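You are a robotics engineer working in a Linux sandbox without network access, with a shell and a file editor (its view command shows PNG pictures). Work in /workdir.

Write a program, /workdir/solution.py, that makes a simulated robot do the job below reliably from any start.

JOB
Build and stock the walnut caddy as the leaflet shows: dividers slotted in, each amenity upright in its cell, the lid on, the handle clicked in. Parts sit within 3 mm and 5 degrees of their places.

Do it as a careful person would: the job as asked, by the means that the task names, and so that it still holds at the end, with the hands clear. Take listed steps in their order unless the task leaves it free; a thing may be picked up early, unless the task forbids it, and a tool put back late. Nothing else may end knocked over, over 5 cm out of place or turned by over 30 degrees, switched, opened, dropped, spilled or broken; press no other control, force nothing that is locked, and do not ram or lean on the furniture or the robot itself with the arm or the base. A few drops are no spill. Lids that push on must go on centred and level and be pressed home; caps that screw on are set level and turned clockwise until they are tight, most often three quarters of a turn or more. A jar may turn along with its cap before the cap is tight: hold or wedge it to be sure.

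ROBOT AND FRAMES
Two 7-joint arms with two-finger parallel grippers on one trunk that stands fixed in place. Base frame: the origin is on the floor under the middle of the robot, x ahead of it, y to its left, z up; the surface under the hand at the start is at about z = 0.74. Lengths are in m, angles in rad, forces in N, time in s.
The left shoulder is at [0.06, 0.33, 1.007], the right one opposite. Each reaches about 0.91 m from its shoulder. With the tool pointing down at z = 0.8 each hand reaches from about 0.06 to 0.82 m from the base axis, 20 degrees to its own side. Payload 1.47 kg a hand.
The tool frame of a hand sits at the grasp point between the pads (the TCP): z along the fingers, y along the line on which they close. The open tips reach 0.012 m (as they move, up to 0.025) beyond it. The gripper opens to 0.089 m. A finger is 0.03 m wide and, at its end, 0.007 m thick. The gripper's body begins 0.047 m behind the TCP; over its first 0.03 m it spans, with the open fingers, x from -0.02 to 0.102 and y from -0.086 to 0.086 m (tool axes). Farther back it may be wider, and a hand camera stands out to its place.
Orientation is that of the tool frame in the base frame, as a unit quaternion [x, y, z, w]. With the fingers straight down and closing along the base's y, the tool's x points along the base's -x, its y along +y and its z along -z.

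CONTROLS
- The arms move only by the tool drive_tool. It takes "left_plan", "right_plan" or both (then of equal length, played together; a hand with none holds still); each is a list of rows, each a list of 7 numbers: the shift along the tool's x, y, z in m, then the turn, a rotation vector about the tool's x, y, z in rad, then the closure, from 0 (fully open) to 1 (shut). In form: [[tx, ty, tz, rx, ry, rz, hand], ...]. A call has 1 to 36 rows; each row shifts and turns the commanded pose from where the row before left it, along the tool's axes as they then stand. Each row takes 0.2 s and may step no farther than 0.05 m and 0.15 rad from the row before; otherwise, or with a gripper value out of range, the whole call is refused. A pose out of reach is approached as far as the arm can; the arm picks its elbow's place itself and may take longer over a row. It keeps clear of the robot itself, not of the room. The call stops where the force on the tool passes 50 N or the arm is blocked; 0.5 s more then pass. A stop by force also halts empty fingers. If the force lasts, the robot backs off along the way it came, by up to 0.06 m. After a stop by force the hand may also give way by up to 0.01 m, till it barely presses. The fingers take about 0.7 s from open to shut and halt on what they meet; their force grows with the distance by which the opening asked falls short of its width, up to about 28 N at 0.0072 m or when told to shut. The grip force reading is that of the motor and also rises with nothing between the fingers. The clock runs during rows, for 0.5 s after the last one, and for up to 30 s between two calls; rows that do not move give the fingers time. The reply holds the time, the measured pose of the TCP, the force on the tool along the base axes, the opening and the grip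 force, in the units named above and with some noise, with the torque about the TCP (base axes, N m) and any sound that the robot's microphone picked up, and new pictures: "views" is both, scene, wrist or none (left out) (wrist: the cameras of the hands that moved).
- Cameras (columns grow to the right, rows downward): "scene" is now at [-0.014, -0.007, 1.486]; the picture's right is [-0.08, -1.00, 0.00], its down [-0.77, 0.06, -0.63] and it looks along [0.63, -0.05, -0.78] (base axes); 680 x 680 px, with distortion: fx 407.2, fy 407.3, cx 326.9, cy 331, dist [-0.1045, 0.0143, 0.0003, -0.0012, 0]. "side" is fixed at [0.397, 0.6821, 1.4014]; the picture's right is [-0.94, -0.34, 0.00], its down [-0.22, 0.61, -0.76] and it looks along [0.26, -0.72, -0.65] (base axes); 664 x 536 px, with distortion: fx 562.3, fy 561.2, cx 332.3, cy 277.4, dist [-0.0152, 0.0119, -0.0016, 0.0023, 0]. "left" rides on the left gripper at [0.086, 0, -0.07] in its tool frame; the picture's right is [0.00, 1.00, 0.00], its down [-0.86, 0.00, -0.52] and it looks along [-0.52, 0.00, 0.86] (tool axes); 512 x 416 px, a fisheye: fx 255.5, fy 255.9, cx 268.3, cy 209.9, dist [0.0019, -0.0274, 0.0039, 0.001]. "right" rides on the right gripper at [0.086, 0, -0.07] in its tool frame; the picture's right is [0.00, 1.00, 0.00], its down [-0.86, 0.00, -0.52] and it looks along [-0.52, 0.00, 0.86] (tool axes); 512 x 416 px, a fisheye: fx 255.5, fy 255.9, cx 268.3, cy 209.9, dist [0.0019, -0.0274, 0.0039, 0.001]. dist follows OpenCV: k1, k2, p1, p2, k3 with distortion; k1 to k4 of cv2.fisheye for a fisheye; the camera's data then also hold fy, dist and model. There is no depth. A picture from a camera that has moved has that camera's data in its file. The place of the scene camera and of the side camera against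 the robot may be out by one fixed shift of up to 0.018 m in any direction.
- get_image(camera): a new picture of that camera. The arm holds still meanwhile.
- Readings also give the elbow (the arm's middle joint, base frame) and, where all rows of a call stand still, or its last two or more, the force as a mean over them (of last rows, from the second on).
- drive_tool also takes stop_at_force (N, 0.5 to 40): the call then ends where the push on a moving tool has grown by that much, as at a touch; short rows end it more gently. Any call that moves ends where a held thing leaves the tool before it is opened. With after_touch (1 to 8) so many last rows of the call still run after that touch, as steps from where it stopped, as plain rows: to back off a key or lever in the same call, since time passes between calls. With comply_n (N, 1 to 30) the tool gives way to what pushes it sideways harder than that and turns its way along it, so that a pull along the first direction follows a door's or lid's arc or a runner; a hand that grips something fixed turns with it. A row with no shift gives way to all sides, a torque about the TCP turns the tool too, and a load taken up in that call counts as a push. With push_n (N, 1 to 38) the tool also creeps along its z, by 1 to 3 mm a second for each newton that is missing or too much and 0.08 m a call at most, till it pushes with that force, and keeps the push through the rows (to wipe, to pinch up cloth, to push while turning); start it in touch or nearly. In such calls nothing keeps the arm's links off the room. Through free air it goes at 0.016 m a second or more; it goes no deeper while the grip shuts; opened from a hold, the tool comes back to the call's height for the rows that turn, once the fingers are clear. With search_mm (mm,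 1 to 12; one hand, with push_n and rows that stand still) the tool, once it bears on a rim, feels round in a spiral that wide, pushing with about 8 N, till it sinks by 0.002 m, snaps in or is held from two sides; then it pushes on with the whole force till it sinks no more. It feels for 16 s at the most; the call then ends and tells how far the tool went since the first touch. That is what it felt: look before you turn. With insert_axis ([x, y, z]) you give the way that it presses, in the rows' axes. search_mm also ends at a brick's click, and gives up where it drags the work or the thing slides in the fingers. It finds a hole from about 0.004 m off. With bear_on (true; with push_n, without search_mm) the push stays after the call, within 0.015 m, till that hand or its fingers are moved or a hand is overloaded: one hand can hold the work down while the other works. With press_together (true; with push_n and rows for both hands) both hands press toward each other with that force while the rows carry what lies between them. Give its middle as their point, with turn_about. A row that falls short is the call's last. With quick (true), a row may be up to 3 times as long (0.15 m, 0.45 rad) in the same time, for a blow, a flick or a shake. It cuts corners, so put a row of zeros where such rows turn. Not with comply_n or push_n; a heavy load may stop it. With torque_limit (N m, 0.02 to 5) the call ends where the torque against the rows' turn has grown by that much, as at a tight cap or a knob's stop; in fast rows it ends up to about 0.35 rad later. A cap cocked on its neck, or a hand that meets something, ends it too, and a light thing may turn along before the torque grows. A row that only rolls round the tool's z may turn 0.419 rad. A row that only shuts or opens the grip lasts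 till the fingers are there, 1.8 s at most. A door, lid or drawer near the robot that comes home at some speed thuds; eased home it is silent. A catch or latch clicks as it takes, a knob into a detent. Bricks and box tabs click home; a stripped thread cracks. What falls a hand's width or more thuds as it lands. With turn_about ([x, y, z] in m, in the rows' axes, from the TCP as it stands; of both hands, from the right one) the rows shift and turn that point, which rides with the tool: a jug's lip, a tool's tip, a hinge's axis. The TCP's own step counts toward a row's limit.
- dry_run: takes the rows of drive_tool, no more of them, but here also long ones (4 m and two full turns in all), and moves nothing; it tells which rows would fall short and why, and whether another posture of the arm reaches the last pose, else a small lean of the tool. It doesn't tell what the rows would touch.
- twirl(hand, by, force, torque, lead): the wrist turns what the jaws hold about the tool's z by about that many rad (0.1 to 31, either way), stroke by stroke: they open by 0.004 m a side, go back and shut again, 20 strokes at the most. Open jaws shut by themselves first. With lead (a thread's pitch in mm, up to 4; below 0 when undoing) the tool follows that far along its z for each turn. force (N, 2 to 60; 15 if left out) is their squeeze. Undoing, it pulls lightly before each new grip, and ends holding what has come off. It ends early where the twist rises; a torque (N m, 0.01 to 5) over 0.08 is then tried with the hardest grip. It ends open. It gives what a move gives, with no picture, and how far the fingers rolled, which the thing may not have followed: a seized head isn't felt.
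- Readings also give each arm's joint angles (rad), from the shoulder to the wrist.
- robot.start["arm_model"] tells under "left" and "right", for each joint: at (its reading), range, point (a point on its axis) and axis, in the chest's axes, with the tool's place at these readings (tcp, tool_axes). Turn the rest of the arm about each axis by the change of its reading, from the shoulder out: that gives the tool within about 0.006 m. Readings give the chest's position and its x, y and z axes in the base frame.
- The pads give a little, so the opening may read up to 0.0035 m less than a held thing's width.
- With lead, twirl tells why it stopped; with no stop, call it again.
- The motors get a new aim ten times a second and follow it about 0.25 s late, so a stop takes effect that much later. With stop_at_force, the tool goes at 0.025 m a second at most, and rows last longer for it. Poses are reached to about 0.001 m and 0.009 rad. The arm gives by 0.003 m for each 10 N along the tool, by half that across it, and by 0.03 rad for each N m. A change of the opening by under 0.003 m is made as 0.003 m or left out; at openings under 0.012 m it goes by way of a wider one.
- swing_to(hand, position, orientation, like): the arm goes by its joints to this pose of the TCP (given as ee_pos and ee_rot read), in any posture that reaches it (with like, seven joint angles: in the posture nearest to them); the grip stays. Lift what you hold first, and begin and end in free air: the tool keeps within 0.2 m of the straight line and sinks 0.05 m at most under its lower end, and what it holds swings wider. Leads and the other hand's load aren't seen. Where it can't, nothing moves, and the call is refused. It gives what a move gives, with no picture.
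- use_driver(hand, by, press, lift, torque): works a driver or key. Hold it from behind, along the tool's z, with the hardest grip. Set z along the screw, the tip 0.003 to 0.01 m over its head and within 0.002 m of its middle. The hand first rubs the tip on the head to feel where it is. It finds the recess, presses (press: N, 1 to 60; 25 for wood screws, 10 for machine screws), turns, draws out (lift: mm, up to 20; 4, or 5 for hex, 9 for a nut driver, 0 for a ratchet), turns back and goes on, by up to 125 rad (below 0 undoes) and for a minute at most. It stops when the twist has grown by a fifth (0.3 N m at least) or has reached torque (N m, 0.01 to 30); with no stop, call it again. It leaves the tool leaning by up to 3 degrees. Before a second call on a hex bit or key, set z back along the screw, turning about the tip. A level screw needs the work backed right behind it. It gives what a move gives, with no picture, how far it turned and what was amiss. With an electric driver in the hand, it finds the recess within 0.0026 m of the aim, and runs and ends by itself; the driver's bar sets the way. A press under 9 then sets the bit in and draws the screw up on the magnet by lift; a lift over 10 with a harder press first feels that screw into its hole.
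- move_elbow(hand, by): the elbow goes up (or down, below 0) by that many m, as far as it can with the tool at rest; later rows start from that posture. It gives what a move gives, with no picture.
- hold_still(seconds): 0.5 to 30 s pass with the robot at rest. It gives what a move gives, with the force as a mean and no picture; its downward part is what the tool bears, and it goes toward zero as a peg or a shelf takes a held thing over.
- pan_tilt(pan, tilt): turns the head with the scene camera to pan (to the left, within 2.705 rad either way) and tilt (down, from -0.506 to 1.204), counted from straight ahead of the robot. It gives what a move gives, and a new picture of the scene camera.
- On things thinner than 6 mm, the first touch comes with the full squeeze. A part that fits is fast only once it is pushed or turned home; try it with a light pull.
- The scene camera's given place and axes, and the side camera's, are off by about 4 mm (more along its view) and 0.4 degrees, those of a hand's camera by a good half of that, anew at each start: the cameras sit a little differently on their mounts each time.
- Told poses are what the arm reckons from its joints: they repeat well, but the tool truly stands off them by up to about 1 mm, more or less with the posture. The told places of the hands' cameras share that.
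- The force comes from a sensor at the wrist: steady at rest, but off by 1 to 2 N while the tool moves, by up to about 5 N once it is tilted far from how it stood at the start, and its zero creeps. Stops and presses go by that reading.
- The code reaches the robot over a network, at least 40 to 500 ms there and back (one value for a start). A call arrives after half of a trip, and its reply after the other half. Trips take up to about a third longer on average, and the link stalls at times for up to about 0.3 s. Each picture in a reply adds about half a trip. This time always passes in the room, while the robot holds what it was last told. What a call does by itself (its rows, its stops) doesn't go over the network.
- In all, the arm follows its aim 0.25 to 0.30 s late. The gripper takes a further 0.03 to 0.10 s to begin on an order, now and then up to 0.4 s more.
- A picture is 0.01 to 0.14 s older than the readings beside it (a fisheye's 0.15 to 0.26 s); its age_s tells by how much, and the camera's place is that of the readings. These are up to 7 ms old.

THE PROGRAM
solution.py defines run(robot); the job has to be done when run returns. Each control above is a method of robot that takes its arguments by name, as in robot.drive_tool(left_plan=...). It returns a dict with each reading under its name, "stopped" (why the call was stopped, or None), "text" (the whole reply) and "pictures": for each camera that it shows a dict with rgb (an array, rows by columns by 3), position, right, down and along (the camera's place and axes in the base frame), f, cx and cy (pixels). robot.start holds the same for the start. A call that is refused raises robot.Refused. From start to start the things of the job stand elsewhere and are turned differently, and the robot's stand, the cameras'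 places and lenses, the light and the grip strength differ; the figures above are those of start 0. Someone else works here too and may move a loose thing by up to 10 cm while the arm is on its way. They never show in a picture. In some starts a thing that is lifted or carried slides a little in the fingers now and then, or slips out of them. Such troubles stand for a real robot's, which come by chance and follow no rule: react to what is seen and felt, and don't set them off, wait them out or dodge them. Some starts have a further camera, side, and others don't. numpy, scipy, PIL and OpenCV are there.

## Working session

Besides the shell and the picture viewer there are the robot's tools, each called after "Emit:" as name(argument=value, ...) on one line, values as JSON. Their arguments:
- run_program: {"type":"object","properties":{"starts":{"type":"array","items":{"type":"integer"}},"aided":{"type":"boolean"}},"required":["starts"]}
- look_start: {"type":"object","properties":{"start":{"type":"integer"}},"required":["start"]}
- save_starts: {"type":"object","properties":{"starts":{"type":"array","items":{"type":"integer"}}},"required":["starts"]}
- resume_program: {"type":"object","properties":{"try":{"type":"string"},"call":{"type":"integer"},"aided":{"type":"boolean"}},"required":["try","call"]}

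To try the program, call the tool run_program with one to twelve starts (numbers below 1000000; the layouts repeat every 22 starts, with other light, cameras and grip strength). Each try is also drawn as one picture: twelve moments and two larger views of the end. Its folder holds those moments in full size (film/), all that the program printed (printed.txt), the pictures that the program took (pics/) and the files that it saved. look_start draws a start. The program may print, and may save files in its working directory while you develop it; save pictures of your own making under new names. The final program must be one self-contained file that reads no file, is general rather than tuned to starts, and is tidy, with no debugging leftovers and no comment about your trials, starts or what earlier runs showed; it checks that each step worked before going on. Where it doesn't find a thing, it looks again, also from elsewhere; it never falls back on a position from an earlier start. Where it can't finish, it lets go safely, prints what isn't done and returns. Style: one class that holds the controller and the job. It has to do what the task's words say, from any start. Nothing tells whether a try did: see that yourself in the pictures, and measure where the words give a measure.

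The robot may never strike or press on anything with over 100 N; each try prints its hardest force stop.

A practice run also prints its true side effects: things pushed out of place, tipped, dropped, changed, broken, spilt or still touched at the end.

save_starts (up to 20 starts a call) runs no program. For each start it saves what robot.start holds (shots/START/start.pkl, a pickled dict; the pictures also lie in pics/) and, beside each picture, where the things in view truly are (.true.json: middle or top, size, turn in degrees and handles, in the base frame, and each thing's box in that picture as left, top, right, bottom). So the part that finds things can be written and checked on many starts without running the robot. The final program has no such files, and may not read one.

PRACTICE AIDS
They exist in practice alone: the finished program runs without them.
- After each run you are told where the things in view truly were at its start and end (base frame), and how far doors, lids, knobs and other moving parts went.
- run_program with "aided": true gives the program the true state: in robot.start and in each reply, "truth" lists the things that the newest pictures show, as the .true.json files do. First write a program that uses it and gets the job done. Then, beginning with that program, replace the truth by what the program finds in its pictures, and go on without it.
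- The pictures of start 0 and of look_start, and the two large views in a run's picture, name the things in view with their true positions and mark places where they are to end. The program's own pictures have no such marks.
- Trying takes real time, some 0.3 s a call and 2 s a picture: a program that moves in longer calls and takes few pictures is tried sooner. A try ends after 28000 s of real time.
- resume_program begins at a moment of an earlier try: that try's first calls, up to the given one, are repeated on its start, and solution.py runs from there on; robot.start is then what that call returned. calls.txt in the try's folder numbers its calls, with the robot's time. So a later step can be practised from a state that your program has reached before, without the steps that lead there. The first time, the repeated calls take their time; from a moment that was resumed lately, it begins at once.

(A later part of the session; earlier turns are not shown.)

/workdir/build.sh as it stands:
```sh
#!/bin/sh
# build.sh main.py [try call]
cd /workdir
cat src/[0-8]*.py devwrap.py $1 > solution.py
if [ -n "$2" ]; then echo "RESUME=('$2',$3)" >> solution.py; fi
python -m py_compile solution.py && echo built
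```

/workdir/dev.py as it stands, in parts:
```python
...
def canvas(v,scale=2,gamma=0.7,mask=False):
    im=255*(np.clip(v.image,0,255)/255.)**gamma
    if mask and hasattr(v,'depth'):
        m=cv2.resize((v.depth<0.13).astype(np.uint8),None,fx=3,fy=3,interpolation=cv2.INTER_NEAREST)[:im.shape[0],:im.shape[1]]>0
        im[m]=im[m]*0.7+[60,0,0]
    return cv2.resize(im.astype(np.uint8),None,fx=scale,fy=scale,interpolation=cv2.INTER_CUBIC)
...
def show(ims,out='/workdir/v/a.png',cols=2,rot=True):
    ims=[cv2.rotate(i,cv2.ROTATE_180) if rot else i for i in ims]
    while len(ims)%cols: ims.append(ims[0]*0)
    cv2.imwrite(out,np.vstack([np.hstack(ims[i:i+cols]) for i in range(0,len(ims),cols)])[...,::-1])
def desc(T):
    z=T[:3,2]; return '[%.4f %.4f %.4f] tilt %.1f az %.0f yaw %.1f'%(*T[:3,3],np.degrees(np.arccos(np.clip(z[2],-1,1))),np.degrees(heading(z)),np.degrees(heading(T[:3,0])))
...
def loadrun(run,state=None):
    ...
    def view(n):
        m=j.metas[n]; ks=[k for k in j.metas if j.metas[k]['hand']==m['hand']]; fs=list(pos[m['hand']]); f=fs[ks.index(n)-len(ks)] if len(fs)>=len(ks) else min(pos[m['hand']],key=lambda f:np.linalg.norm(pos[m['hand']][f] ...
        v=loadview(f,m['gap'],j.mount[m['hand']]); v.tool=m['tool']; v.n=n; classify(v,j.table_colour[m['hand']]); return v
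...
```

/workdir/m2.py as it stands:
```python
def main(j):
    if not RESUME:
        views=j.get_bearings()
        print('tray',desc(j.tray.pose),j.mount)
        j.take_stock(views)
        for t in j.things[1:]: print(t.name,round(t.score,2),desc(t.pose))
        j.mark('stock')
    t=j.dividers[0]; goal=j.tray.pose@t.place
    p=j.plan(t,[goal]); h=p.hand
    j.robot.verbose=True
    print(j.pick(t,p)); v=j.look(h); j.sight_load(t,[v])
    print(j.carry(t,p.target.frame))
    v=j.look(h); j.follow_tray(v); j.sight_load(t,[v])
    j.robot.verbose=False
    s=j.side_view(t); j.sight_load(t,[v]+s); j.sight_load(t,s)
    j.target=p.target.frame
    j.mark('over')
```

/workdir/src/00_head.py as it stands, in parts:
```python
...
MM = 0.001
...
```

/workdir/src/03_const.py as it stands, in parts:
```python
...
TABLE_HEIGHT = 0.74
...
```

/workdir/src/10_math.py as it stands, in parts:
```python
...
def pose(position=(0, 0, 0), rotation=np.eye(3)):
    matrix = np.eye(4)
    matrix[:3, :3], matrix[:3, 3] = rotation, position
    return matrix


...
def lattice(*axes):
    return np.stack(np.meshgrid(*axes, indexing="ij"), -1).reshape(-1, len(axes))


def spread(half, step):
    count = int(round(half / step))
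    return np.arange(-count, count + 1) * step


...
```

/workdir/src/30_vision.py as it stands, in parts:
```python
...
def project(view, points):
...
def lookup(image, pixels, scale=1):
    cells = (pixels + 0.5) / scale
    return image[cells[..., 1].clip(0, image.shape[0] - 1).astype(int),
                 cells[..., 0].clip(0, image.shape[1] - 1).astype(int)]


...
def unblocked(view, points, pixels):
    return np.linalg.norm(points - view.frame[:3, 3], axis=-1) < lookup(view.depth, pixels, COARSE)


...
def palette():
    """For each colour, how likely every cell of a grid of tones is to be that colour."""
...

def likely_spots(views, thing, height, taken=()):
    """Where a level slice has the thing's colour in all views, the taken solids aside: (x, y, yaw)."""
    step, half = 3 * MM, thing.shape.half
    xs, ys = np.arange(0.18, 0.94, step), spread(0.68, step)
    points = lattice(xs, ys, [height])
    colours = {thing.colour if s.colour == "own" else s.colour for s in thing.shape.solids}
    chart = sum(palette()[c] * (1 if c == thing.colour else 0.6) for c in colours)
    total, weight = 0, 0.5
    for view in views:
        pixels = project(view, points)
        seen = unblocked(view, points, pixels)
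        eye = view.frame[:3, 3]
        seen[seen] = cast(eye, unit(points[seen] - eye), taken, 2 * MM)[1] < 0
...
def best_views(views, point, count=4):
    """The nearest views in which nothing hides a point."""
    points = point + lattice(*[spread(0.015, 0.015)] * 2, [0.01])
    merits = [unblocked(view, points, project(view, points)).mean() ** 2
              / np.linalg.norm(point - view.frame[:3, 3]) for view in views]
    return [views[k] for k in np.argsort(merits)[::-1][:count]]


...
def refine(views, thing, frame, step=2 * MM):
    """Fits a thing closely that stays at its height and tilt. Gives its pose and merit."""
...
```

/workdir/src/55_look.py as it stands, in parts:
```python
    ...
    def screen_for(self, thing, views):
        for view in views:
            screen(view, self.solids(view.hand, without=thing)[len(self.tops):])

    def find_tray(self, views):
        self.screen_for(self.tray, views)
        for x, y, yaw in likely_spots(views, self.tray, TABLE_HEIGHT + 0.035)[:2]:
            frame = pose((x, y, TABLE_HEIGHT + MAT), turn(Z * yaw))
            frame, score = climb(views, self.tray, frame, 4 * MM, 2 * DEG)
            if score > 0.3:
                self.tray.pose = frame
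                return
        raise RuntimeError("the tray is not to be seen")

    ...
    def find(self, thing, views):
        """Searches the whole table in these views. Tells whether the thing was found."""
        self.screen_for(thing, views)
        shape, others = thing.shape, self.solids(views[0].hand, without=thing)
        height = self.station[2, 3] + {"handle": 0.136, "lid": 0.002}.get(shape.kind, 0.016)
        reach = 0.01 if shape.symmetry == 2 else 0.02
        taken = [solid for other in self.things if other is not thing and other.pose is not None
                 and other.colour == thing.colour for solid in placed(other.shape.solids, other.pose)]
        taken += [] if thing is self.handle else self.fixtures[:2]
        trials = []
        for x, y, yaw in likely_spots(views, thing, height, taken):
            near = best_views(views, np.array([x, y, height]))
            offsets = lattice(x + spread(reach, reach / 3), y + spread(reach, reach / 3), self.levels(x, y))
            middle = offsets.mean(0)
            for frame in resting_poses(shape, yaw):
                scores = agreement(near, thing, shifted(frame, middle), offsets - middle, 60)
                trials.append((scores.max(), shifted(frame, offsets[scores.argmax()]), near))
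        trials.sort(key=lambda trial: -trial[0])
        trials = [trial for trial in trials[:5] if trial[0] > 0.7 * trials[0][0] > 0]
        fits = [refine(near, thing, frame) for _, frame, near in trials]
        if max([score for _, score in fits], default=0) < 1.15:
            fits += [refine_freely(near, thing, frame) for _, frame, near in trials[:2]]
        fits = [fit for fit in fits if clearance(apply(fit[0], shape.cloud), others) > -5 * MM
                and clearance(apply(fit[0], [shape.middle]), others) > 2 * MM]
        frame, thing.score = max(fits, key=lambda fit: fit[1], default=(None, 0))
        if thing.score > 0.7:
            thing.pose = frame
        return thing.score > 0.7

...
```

Emit:
run_program(starts=[0], aided=true)

```text
start 0: the program ran to its end; ended at 168 s after 68 calls; force stops 0; side effects: none; picture: runs/009_start0/film.png
truly, at the start (base frame, m): long divider middle [0.68, 0.035, 0.767], turned -90.0 degrees; long divider middle [0.718, 0.035, 0.767], turned -90.0 degrees; short divider middle [0.605, 0.345, 0.767], turned 0.0 degrees; short divider middle [0.605, 0.3, 0.767], turned 0.0 degrees; short divider middle [0.605, 0.255, 0.767], turned 0.0 degrees; mouth rinse middle [0.731, -0.272, 0.798], turned -110.0 degrees; hair balm middle [0.731, -0.128, 0.798], turned -95.0 degrees; bath foam middle [0.655, -0.293, 0.798], turned 106.0 degrees; hand cream middle [0.731, -0.2, 0.798], turned -65.0 degrees; sewing kit carton middle [0.569, -0.272, 0.785], turned -97.0 degrees; shoe sponge carton middle [0.65, -0.2, 0.785], turned -92.0 degrees; cotton buds carton middle [0.569, -0.2, 0.785], turned -87.0 degrees; shaving foam carton middle [0.65, -0.128, 0.785], turned -82.0 degrees;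 face scrub pot middle [0.509, -0.252, 0.775], turned -52.0 degrees; body butter pot middle [0.428, -0.223, 0.763], turned -104.0 degrees; foot soak pot middle [0.569, -0.128, 0.775], turned -90.0 degrees
truly, at the end (base frame, m): long divider middle [0.663, 0.035, 0.762], turned -90.0 degrees; long divider middle [0.718, 0.035, 0.767], turned -90.0 degrees; short divider middle [0.605, 0.345, 0.767], turned 0.0 degrees; short divider middle [0.605, 0.3, 0.767], turned 0.0 degrees; short divider middle [0.605, 0.255, 0.767], turned 0.0 degrees; mouth rinse middle [0.731, -0.272, 0.798], turned -110.0 degrees; hair balm middle [0.731, -0.128, 0.798], turned -95.0 degrees; bath foam middle [0.655, -0.293, 0.798], turned 106.0 degrees; hand cream middle [0.731, -0.2, 0.798], turned -65.0 degrees; sewing kit carton middle [0.569, -0.272, 0.785], turned -97.0 degrees; shoe sponge carton middle [0.65, -0.2, 0.785], turned -92.0 degrees; cotton buds carton middle [0.569, -0.2, 0.785], turned -87.0 degrees; shaving foam carton middle [0.65, -0.128, 0.785], turned -82.0 degrees; face scrub pot middle [0.509, -0.252, 0.775], turned -52.0 degrees; body butter pot middle [0.428, -0.223, 0.763], turned -104.0 degrees; foot soak pot middle [0.569, -0.128, 0.775], turned -90.0 degrees
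divider 1.05 [0.6051 0.2990 0.7523] tilt 0.0 az 133 yaw -0.1
short divider 1.11 [0.6051 0.3442 0.7521] tilt 0.1 az -69 yaw -0.0
handle 1.03 [0.7553 0.2338 0.7600] tilt 0.1 az -101 yaw 90.0
mouth rinse 1.18 [0.7312 -0.2732 0.7534] tilt 0.0 az 130 yaw 0.0
hair balm 1.21 [0.7323 -0.1302 0.7526] tilt 0.0 az 151 yaw 0.0
bath foam 1.24 [0.6554 -0.2941 0.7529] tilt 0.0 az -165 yaw -0.0
hand cream 1.18 [0.7312 -0.2013 0.7527] tilt 0.1 az 121 yaw 0.0
sewing kit 1.19 [0.5690 -0.2725 0.7522] tilt 0.0 az 143 yaw -6.1
shoe sponge 0.78 [0.1699 0.3842 0.7668] tilt 87.2 az 89 yaw 18.7
cotton buds 1.28 [0.5693 -0.2015 0.7518] tilt 0.1 az 94 yaw 92.9
shaving foam 1.37 [0.6504 -0.1296 0.7521] tilt 0.1 az 87 yaw 7.6
face scrub 1.1 [0.5086 -0.2524 0.7524] tilt 0.0 az 120 yaw 0.0
body butter 1.22 [0.4282 -0.2233 0.7402] tilt 0.1 az 128 yaw 0.0
foot soak 1.14 [0.5691 -0.1289 0.7520] tilt 0.2 az 81 yaw -0.0
cream jar 1.23 [0.5140 -0.1813 0.7523] tilt 0.0 az 114 yaw 0.0
lid 1.19 [0.3965 0.2732 0.7395] tilt 0.0 az -85 yaw 0.0
== mark stock call 55 t106 cpu 38
  #56 t139 drive r [0.4773, 0.0133, 1.0302] F [0.3, 0.3, -0.2] gap 0.0888 0.0   
  #57 t145 swing r [0.4003, -0.4199, 1.03] F [0.0, 0.4, -0.5] gap 0.0888 0.1   
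  #58 t149 drive l [0.6811, 0.0344, 0.8494] F [0.0, -0.1, 0.0] gap 0.0256 0.0   
   seen [0.6798 0.0343 0.7518] tilt 0.1 az -78 yaw 89.8 1.06
  #60 t151 drive l [0.6799, 0.0344, 0.8193] F [0.3, -0.1, -0.3] gap 0.0256 0.1   
  #61 t154 drive l [0.6803, 0.0346, 0.7895] F [0.3, -0.2, -0.1] gap 0.0256 0.0   
  #62 t156 drive l [0.6801, 0.0345, 0.7894] F [-0.4, -0.5, 0.1] gap 0.004 25.7   
   gap 0.004 25.7 [-0.4 -0.5  0.1]
True
   load 1 shift [ 0.1379 -0.6102 -1.7136] turn [0.6918 0.164  0.1217] 0.66 1.0
  #64 t159 drive l [0.6799, 0.0347, 0.8501] F [-0.1, -0.1, -0.3] gap 0.0 23.4 stopped in row 8 (left hand): the held thing left the tool; the commanded pose is now the measured one stopped in row 8 (left hand): the held thing left the tool; the commanded pose is now the measured one [0.623, 0.929, -0.332, 1.028, 0.279, 1.222, -1.246]
False
   tray left [0.5578 0.0540 0.7519] tilt 0.0 az 115 yaw -0.0 0.77
   load 1 shift [0.0052 0.085  0.1265] turn [-1.2623 -0.0222 -0.1084] 0.3 -0.02
   tray right [0.5582 0.0545 0.7520] tilt 0.0 az 104 yaw 0.1 0.86
   load 2 shift [0.8112 0.09   0.8273] turn [-1.2112  0.0105 -0.1265] 0.36 0.01
   load 1 shift [ 0.6896 -0.0103  1.113 ] turn [ 0.0482  0.0594 -0.0262] 0.36 0.05
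== mark over call 68 t168 cpu 39
== mark end call 68 t168 cpu 39
```

```bash
cd /workdir && head -20 runs/009_start0/printed.txt; tail -15 runs/009_start0/calls.txt | cut -c1-250; cat > t.py <<'E'
from dev import *
j=loadrun('009_start0')
ns=list(j.metas)[-4:]; print(ns)
show([canvas(j.view(n),2) for n in ns],cols=2)
E
python t.py
```

```text
tray [0.5585 0.0542 0.7522] tilt 0.0 az 95 yaw -0.1 {'left': array([-0.0022, -0.0007, -0.0014, -0.0009,  0.0031,  0.0003]), 'right': array([-0.0008,  0.0006, -0.005 , -0.0048, -0.0001,  0.0044])}
long divider 1.29 [0.6803 0.0340 0.7518] tilt 0.1 az -82 yaw 90.0
long divider 1.25 [0.7183 0.0339 0.7519] tilt 0.1 az -22 yaw 90.0
short divider 1.25 [0.6052 0.2546 0.7516] tilt 0.0 az -156 yaw -0.2
short divider 1.05 [0.6051 0.2990 0.7523] tilt 0.0 az 133 yaw -0.1
short divider 1.11 [0.6051 0.3442 0.7521] tilt 0.1 az -69 yaw -0.0
handle 1.03 [0.7553 0.2338 0.7600] tilt 0.1 az -101 yaw 90.0
mouth rinse 1.18 [0.7312 -0.2732 0.7534] tilt 0.0 az 130 yaw 0.0
hair balm 1.21 [0.7323 -0.1302 0.7526] tilt 0.0 az 151 yaw 0.0
bath foam 1.24 [0.6554 -0.2941 0.7529] tilt 0.0 az -165 yaw -0.0
hand cream 1.18 [0.7312 -0.2013 0.7527] tilt 0.1 az 121 yaw 0.0
sewing kit 1.19 [0.5690 -0.2725 0.7522] tilt 0.0 az 143 yaw -6.1
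shoe sponge 0.78 [0.1699 0.3842 0.7668] tilt 87.2 az 89 yaw 18.7
cotton buds 1.28 [0.5693 -0.2015 0.7518] tilt 0.1 az 94 yaw 92.9
shaving foam 1.37 [0.6504 -0.1296 0.7521] tilt 0.1 az 87 yaw 7.6
face scrub 1.1 [0.5086 -0.2524 0.7524] tilt 0.0 az 120 yaw 0.0
body butter 1.22 [0.4282 -0.2233 0.7402] tilt 0.1 az 128 yaw 0.0
foot soak 1.14 [0.5691 -0.1289 0.7520] tilt 0.2 az 81 yaw -0.0
cream jar 1.23 [0.5140 -0.1813 0.7523] tilt 0.0 az 114 yaw 0.0
lid 1.19 [0.3965 0.2732 0.7395] tilt 0.0 az -85 yaw 0.0
54 106.0 s drive_tool
55 106.4 s get_image
56 139.2 s drive_tool
57 144.6 s swing_to
58 149.3 s drive_tool
59 149.6 s get_image
60 151.3 s drive_tool
61 153.8 s drive_tool
62 155.7 s drive_tool
63 156.0 s get_image
64 158.6 s drive_tool
65 158.9 s get_image
66 165.6 s swing_to
67 167.6 s drive_tool
68 168.0 s get_image
[59, 63, 65, 68]
```

View /workdir/v/a.png

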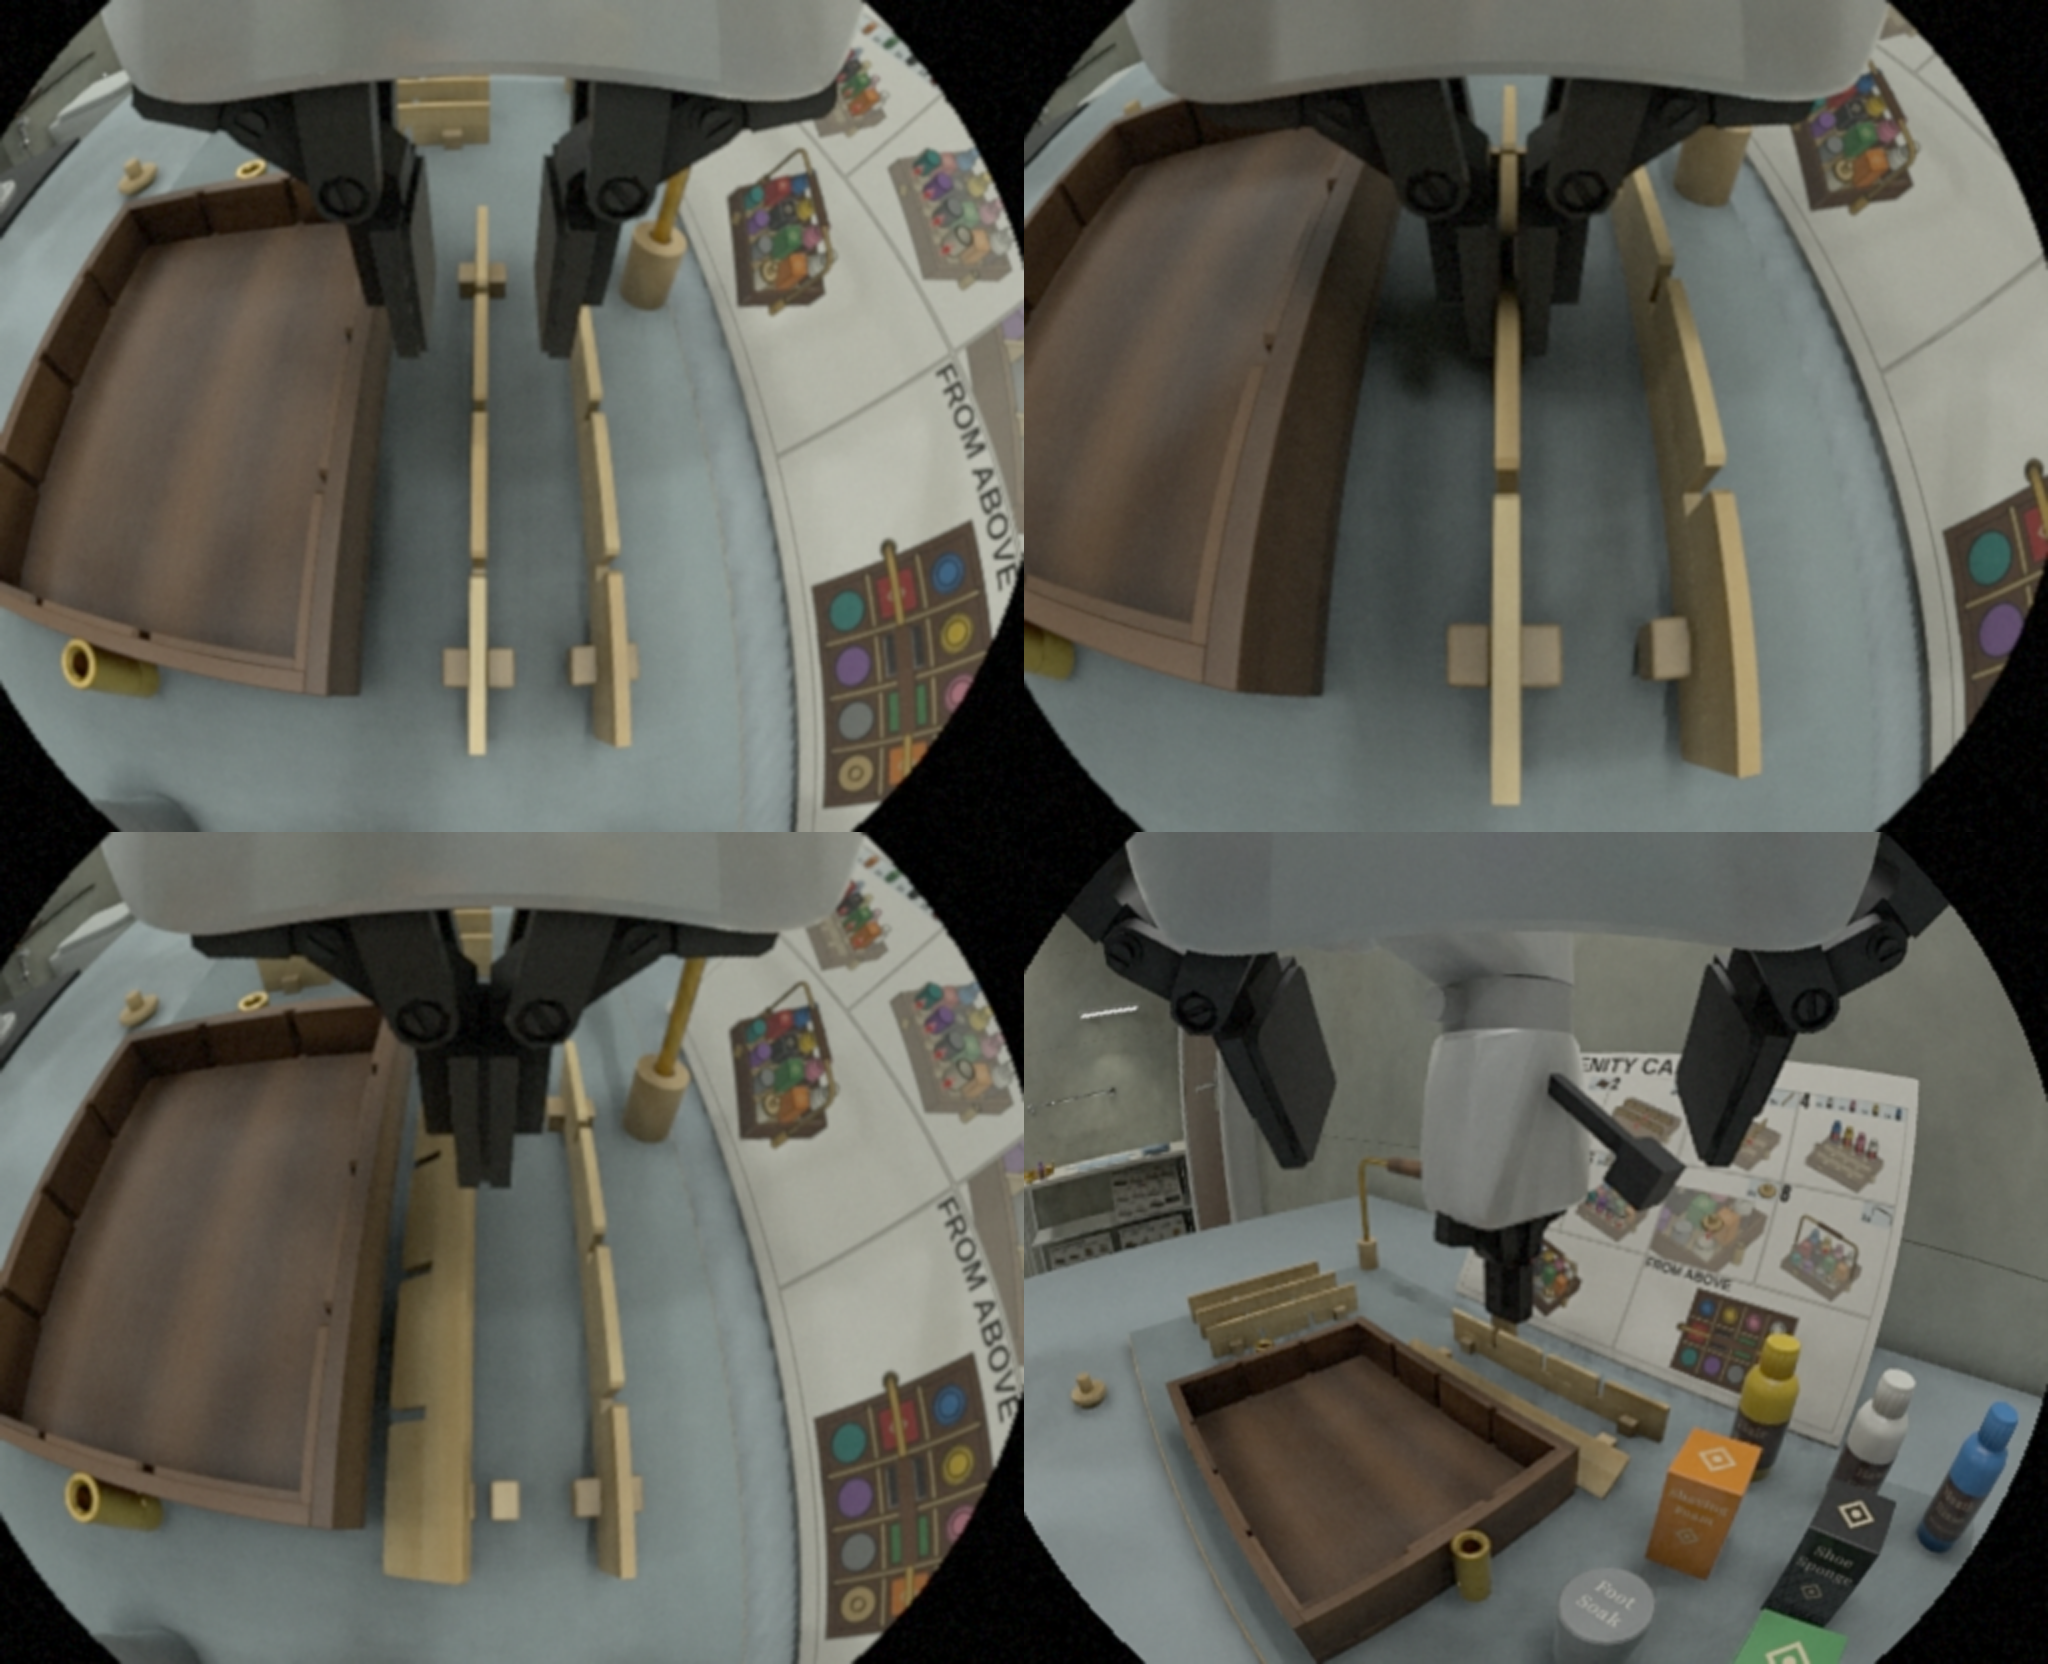

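```bash
cd /workdir && cat > t.py <<'E'
from dev import *
j=loadrun('009_start0',55)
V=[j.view(n) for n in j.metas if n<=55]
t=j.amenities[5]; t.pose=None; j.screen_for(t,V)
print(np.array(likely_spots(V,t,0.768,j.fixtures[:2])))
ims=[]
for h in (0.016,0.03,0.05):
    step=3*MM; xs,ys=np.arange(0.18,0.94,step),np.arange(-0.68,0.68,step)
    points=lattice(xs,ys,[0.752+h]); chart=palette()['black']; total,weight=0,0.5
    for view in V:
        px=project(view,points); seen=unblocked(view,points,px); total,weight=total+seen*chart[lookup(view.cells,px)],weight+seen
    layer=(total/weight).reshape(len(xs),len(ys))
    ims.append(cv2.cvtColor(cv2.resize(np.uint8(np.clip(layer*255,0,255)),None,fx=2,fy=2,interpolation=cv2.INTER_NEAREST),cv2.COLOR_GRAY2RGB))
near=best_views(V,np.array([0.65,-0.2,0.768])); print([v.n for v in near]); f,s=refine(near,t,pose([0.65,-0.2,0.752])); print(desc(f),s)
v=near[0]; ims.append(cv2.resize(np.hstack([canvas(v,1),np.uint8(255*np.dstack([palette()[c][v.cells] for c in ('label','black','grey')]).clip(0,1))]),ims[0].shape[1::-1]))
show(ims)
E
python t.py
```

```text
[[ 0.18   0.429  0.   ]
 [ 0.18   0.405  0.   ]
 [ 0.18  -0.429  0.   ]
 [ 0.18  -0.411  0.   ]
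 [ 0.639 -0.192  0.   ]]
[7, 9, 43, 45]
[0.6504 -0.2009 0.7523] tilt 0.1 az 119 yaw -2.4 0.9324036058547447
```

View /workdir/v/a.png

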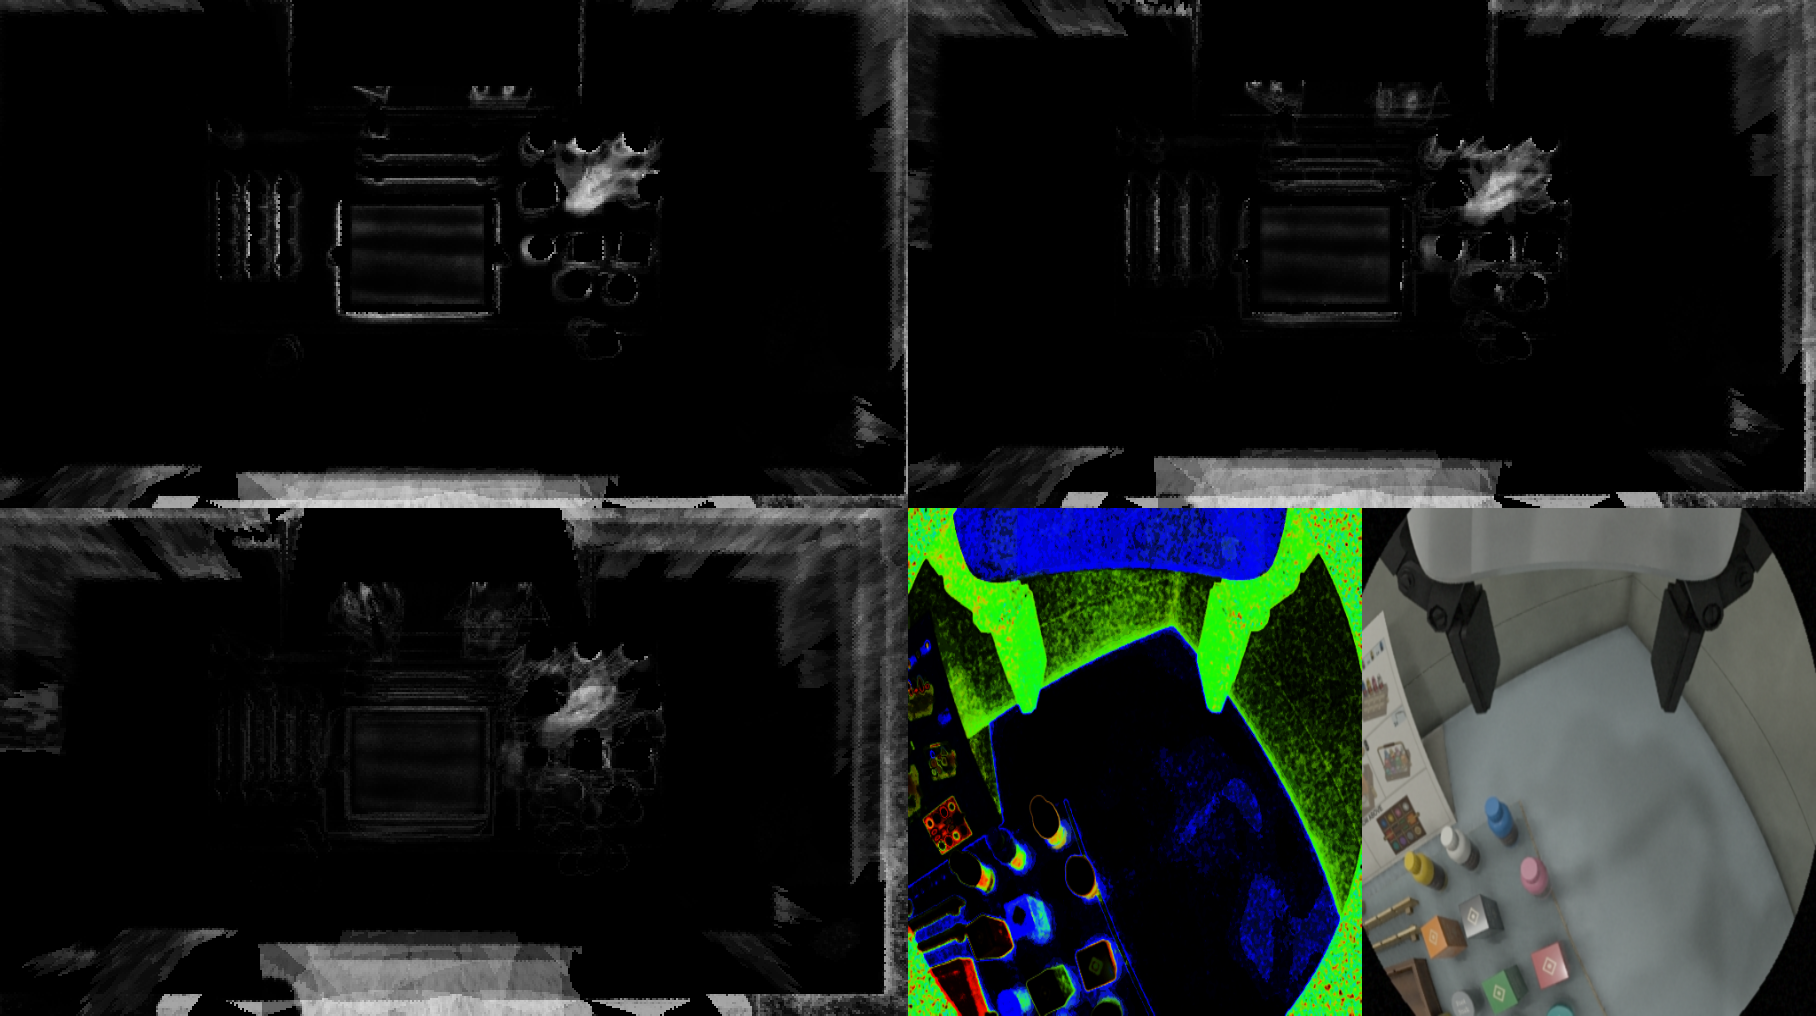

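```bash
cd /workdir && python - <<'E'
p='src/30_vision.py'; s=open(p).read()
s=s.replace('''def likely_spots(views, thing, height, taken=()):
    """Where a level slice has the thing's colour in all views, the taken solids aside: (x, y, yaw)."""''','''def likely_spots(views, thing, centre, taken=()):
    """Where a level slice round a centre has the thing's colour, the taken solids aside: (x, y, yaw)."""''')
s=s.replace('''    xs, ys = np.arange(0.18, 0.94, step), spread(0.68, step)
    points = lattice(xs, ys, [height])''','''    xs, ys = centre[0] + spread(0.33, step), centre[1] + spread(0.6, step)
    points = lattice(xs, ys, centre[2:])''')
open(p,'w').write(s)
p='src/55_look.py'; s=open(p).read()
s=s.replace("likely_spots(views, self.tray, TABLE_HEIGHT + 0.035)[:2]","likely_spots(views, self.tray, [0.58, 0, TABLE_HEIGHT + 0.035])[:2]")
s=s.replace("likely_spots(views, thing, height, taken)","likely_spots(views, thing, [*self.station[:2, 3] + [0.03, 0], height], taken)")
open(p,'w').write(s)
E
./build.sh m2.py
```

```text
built
```

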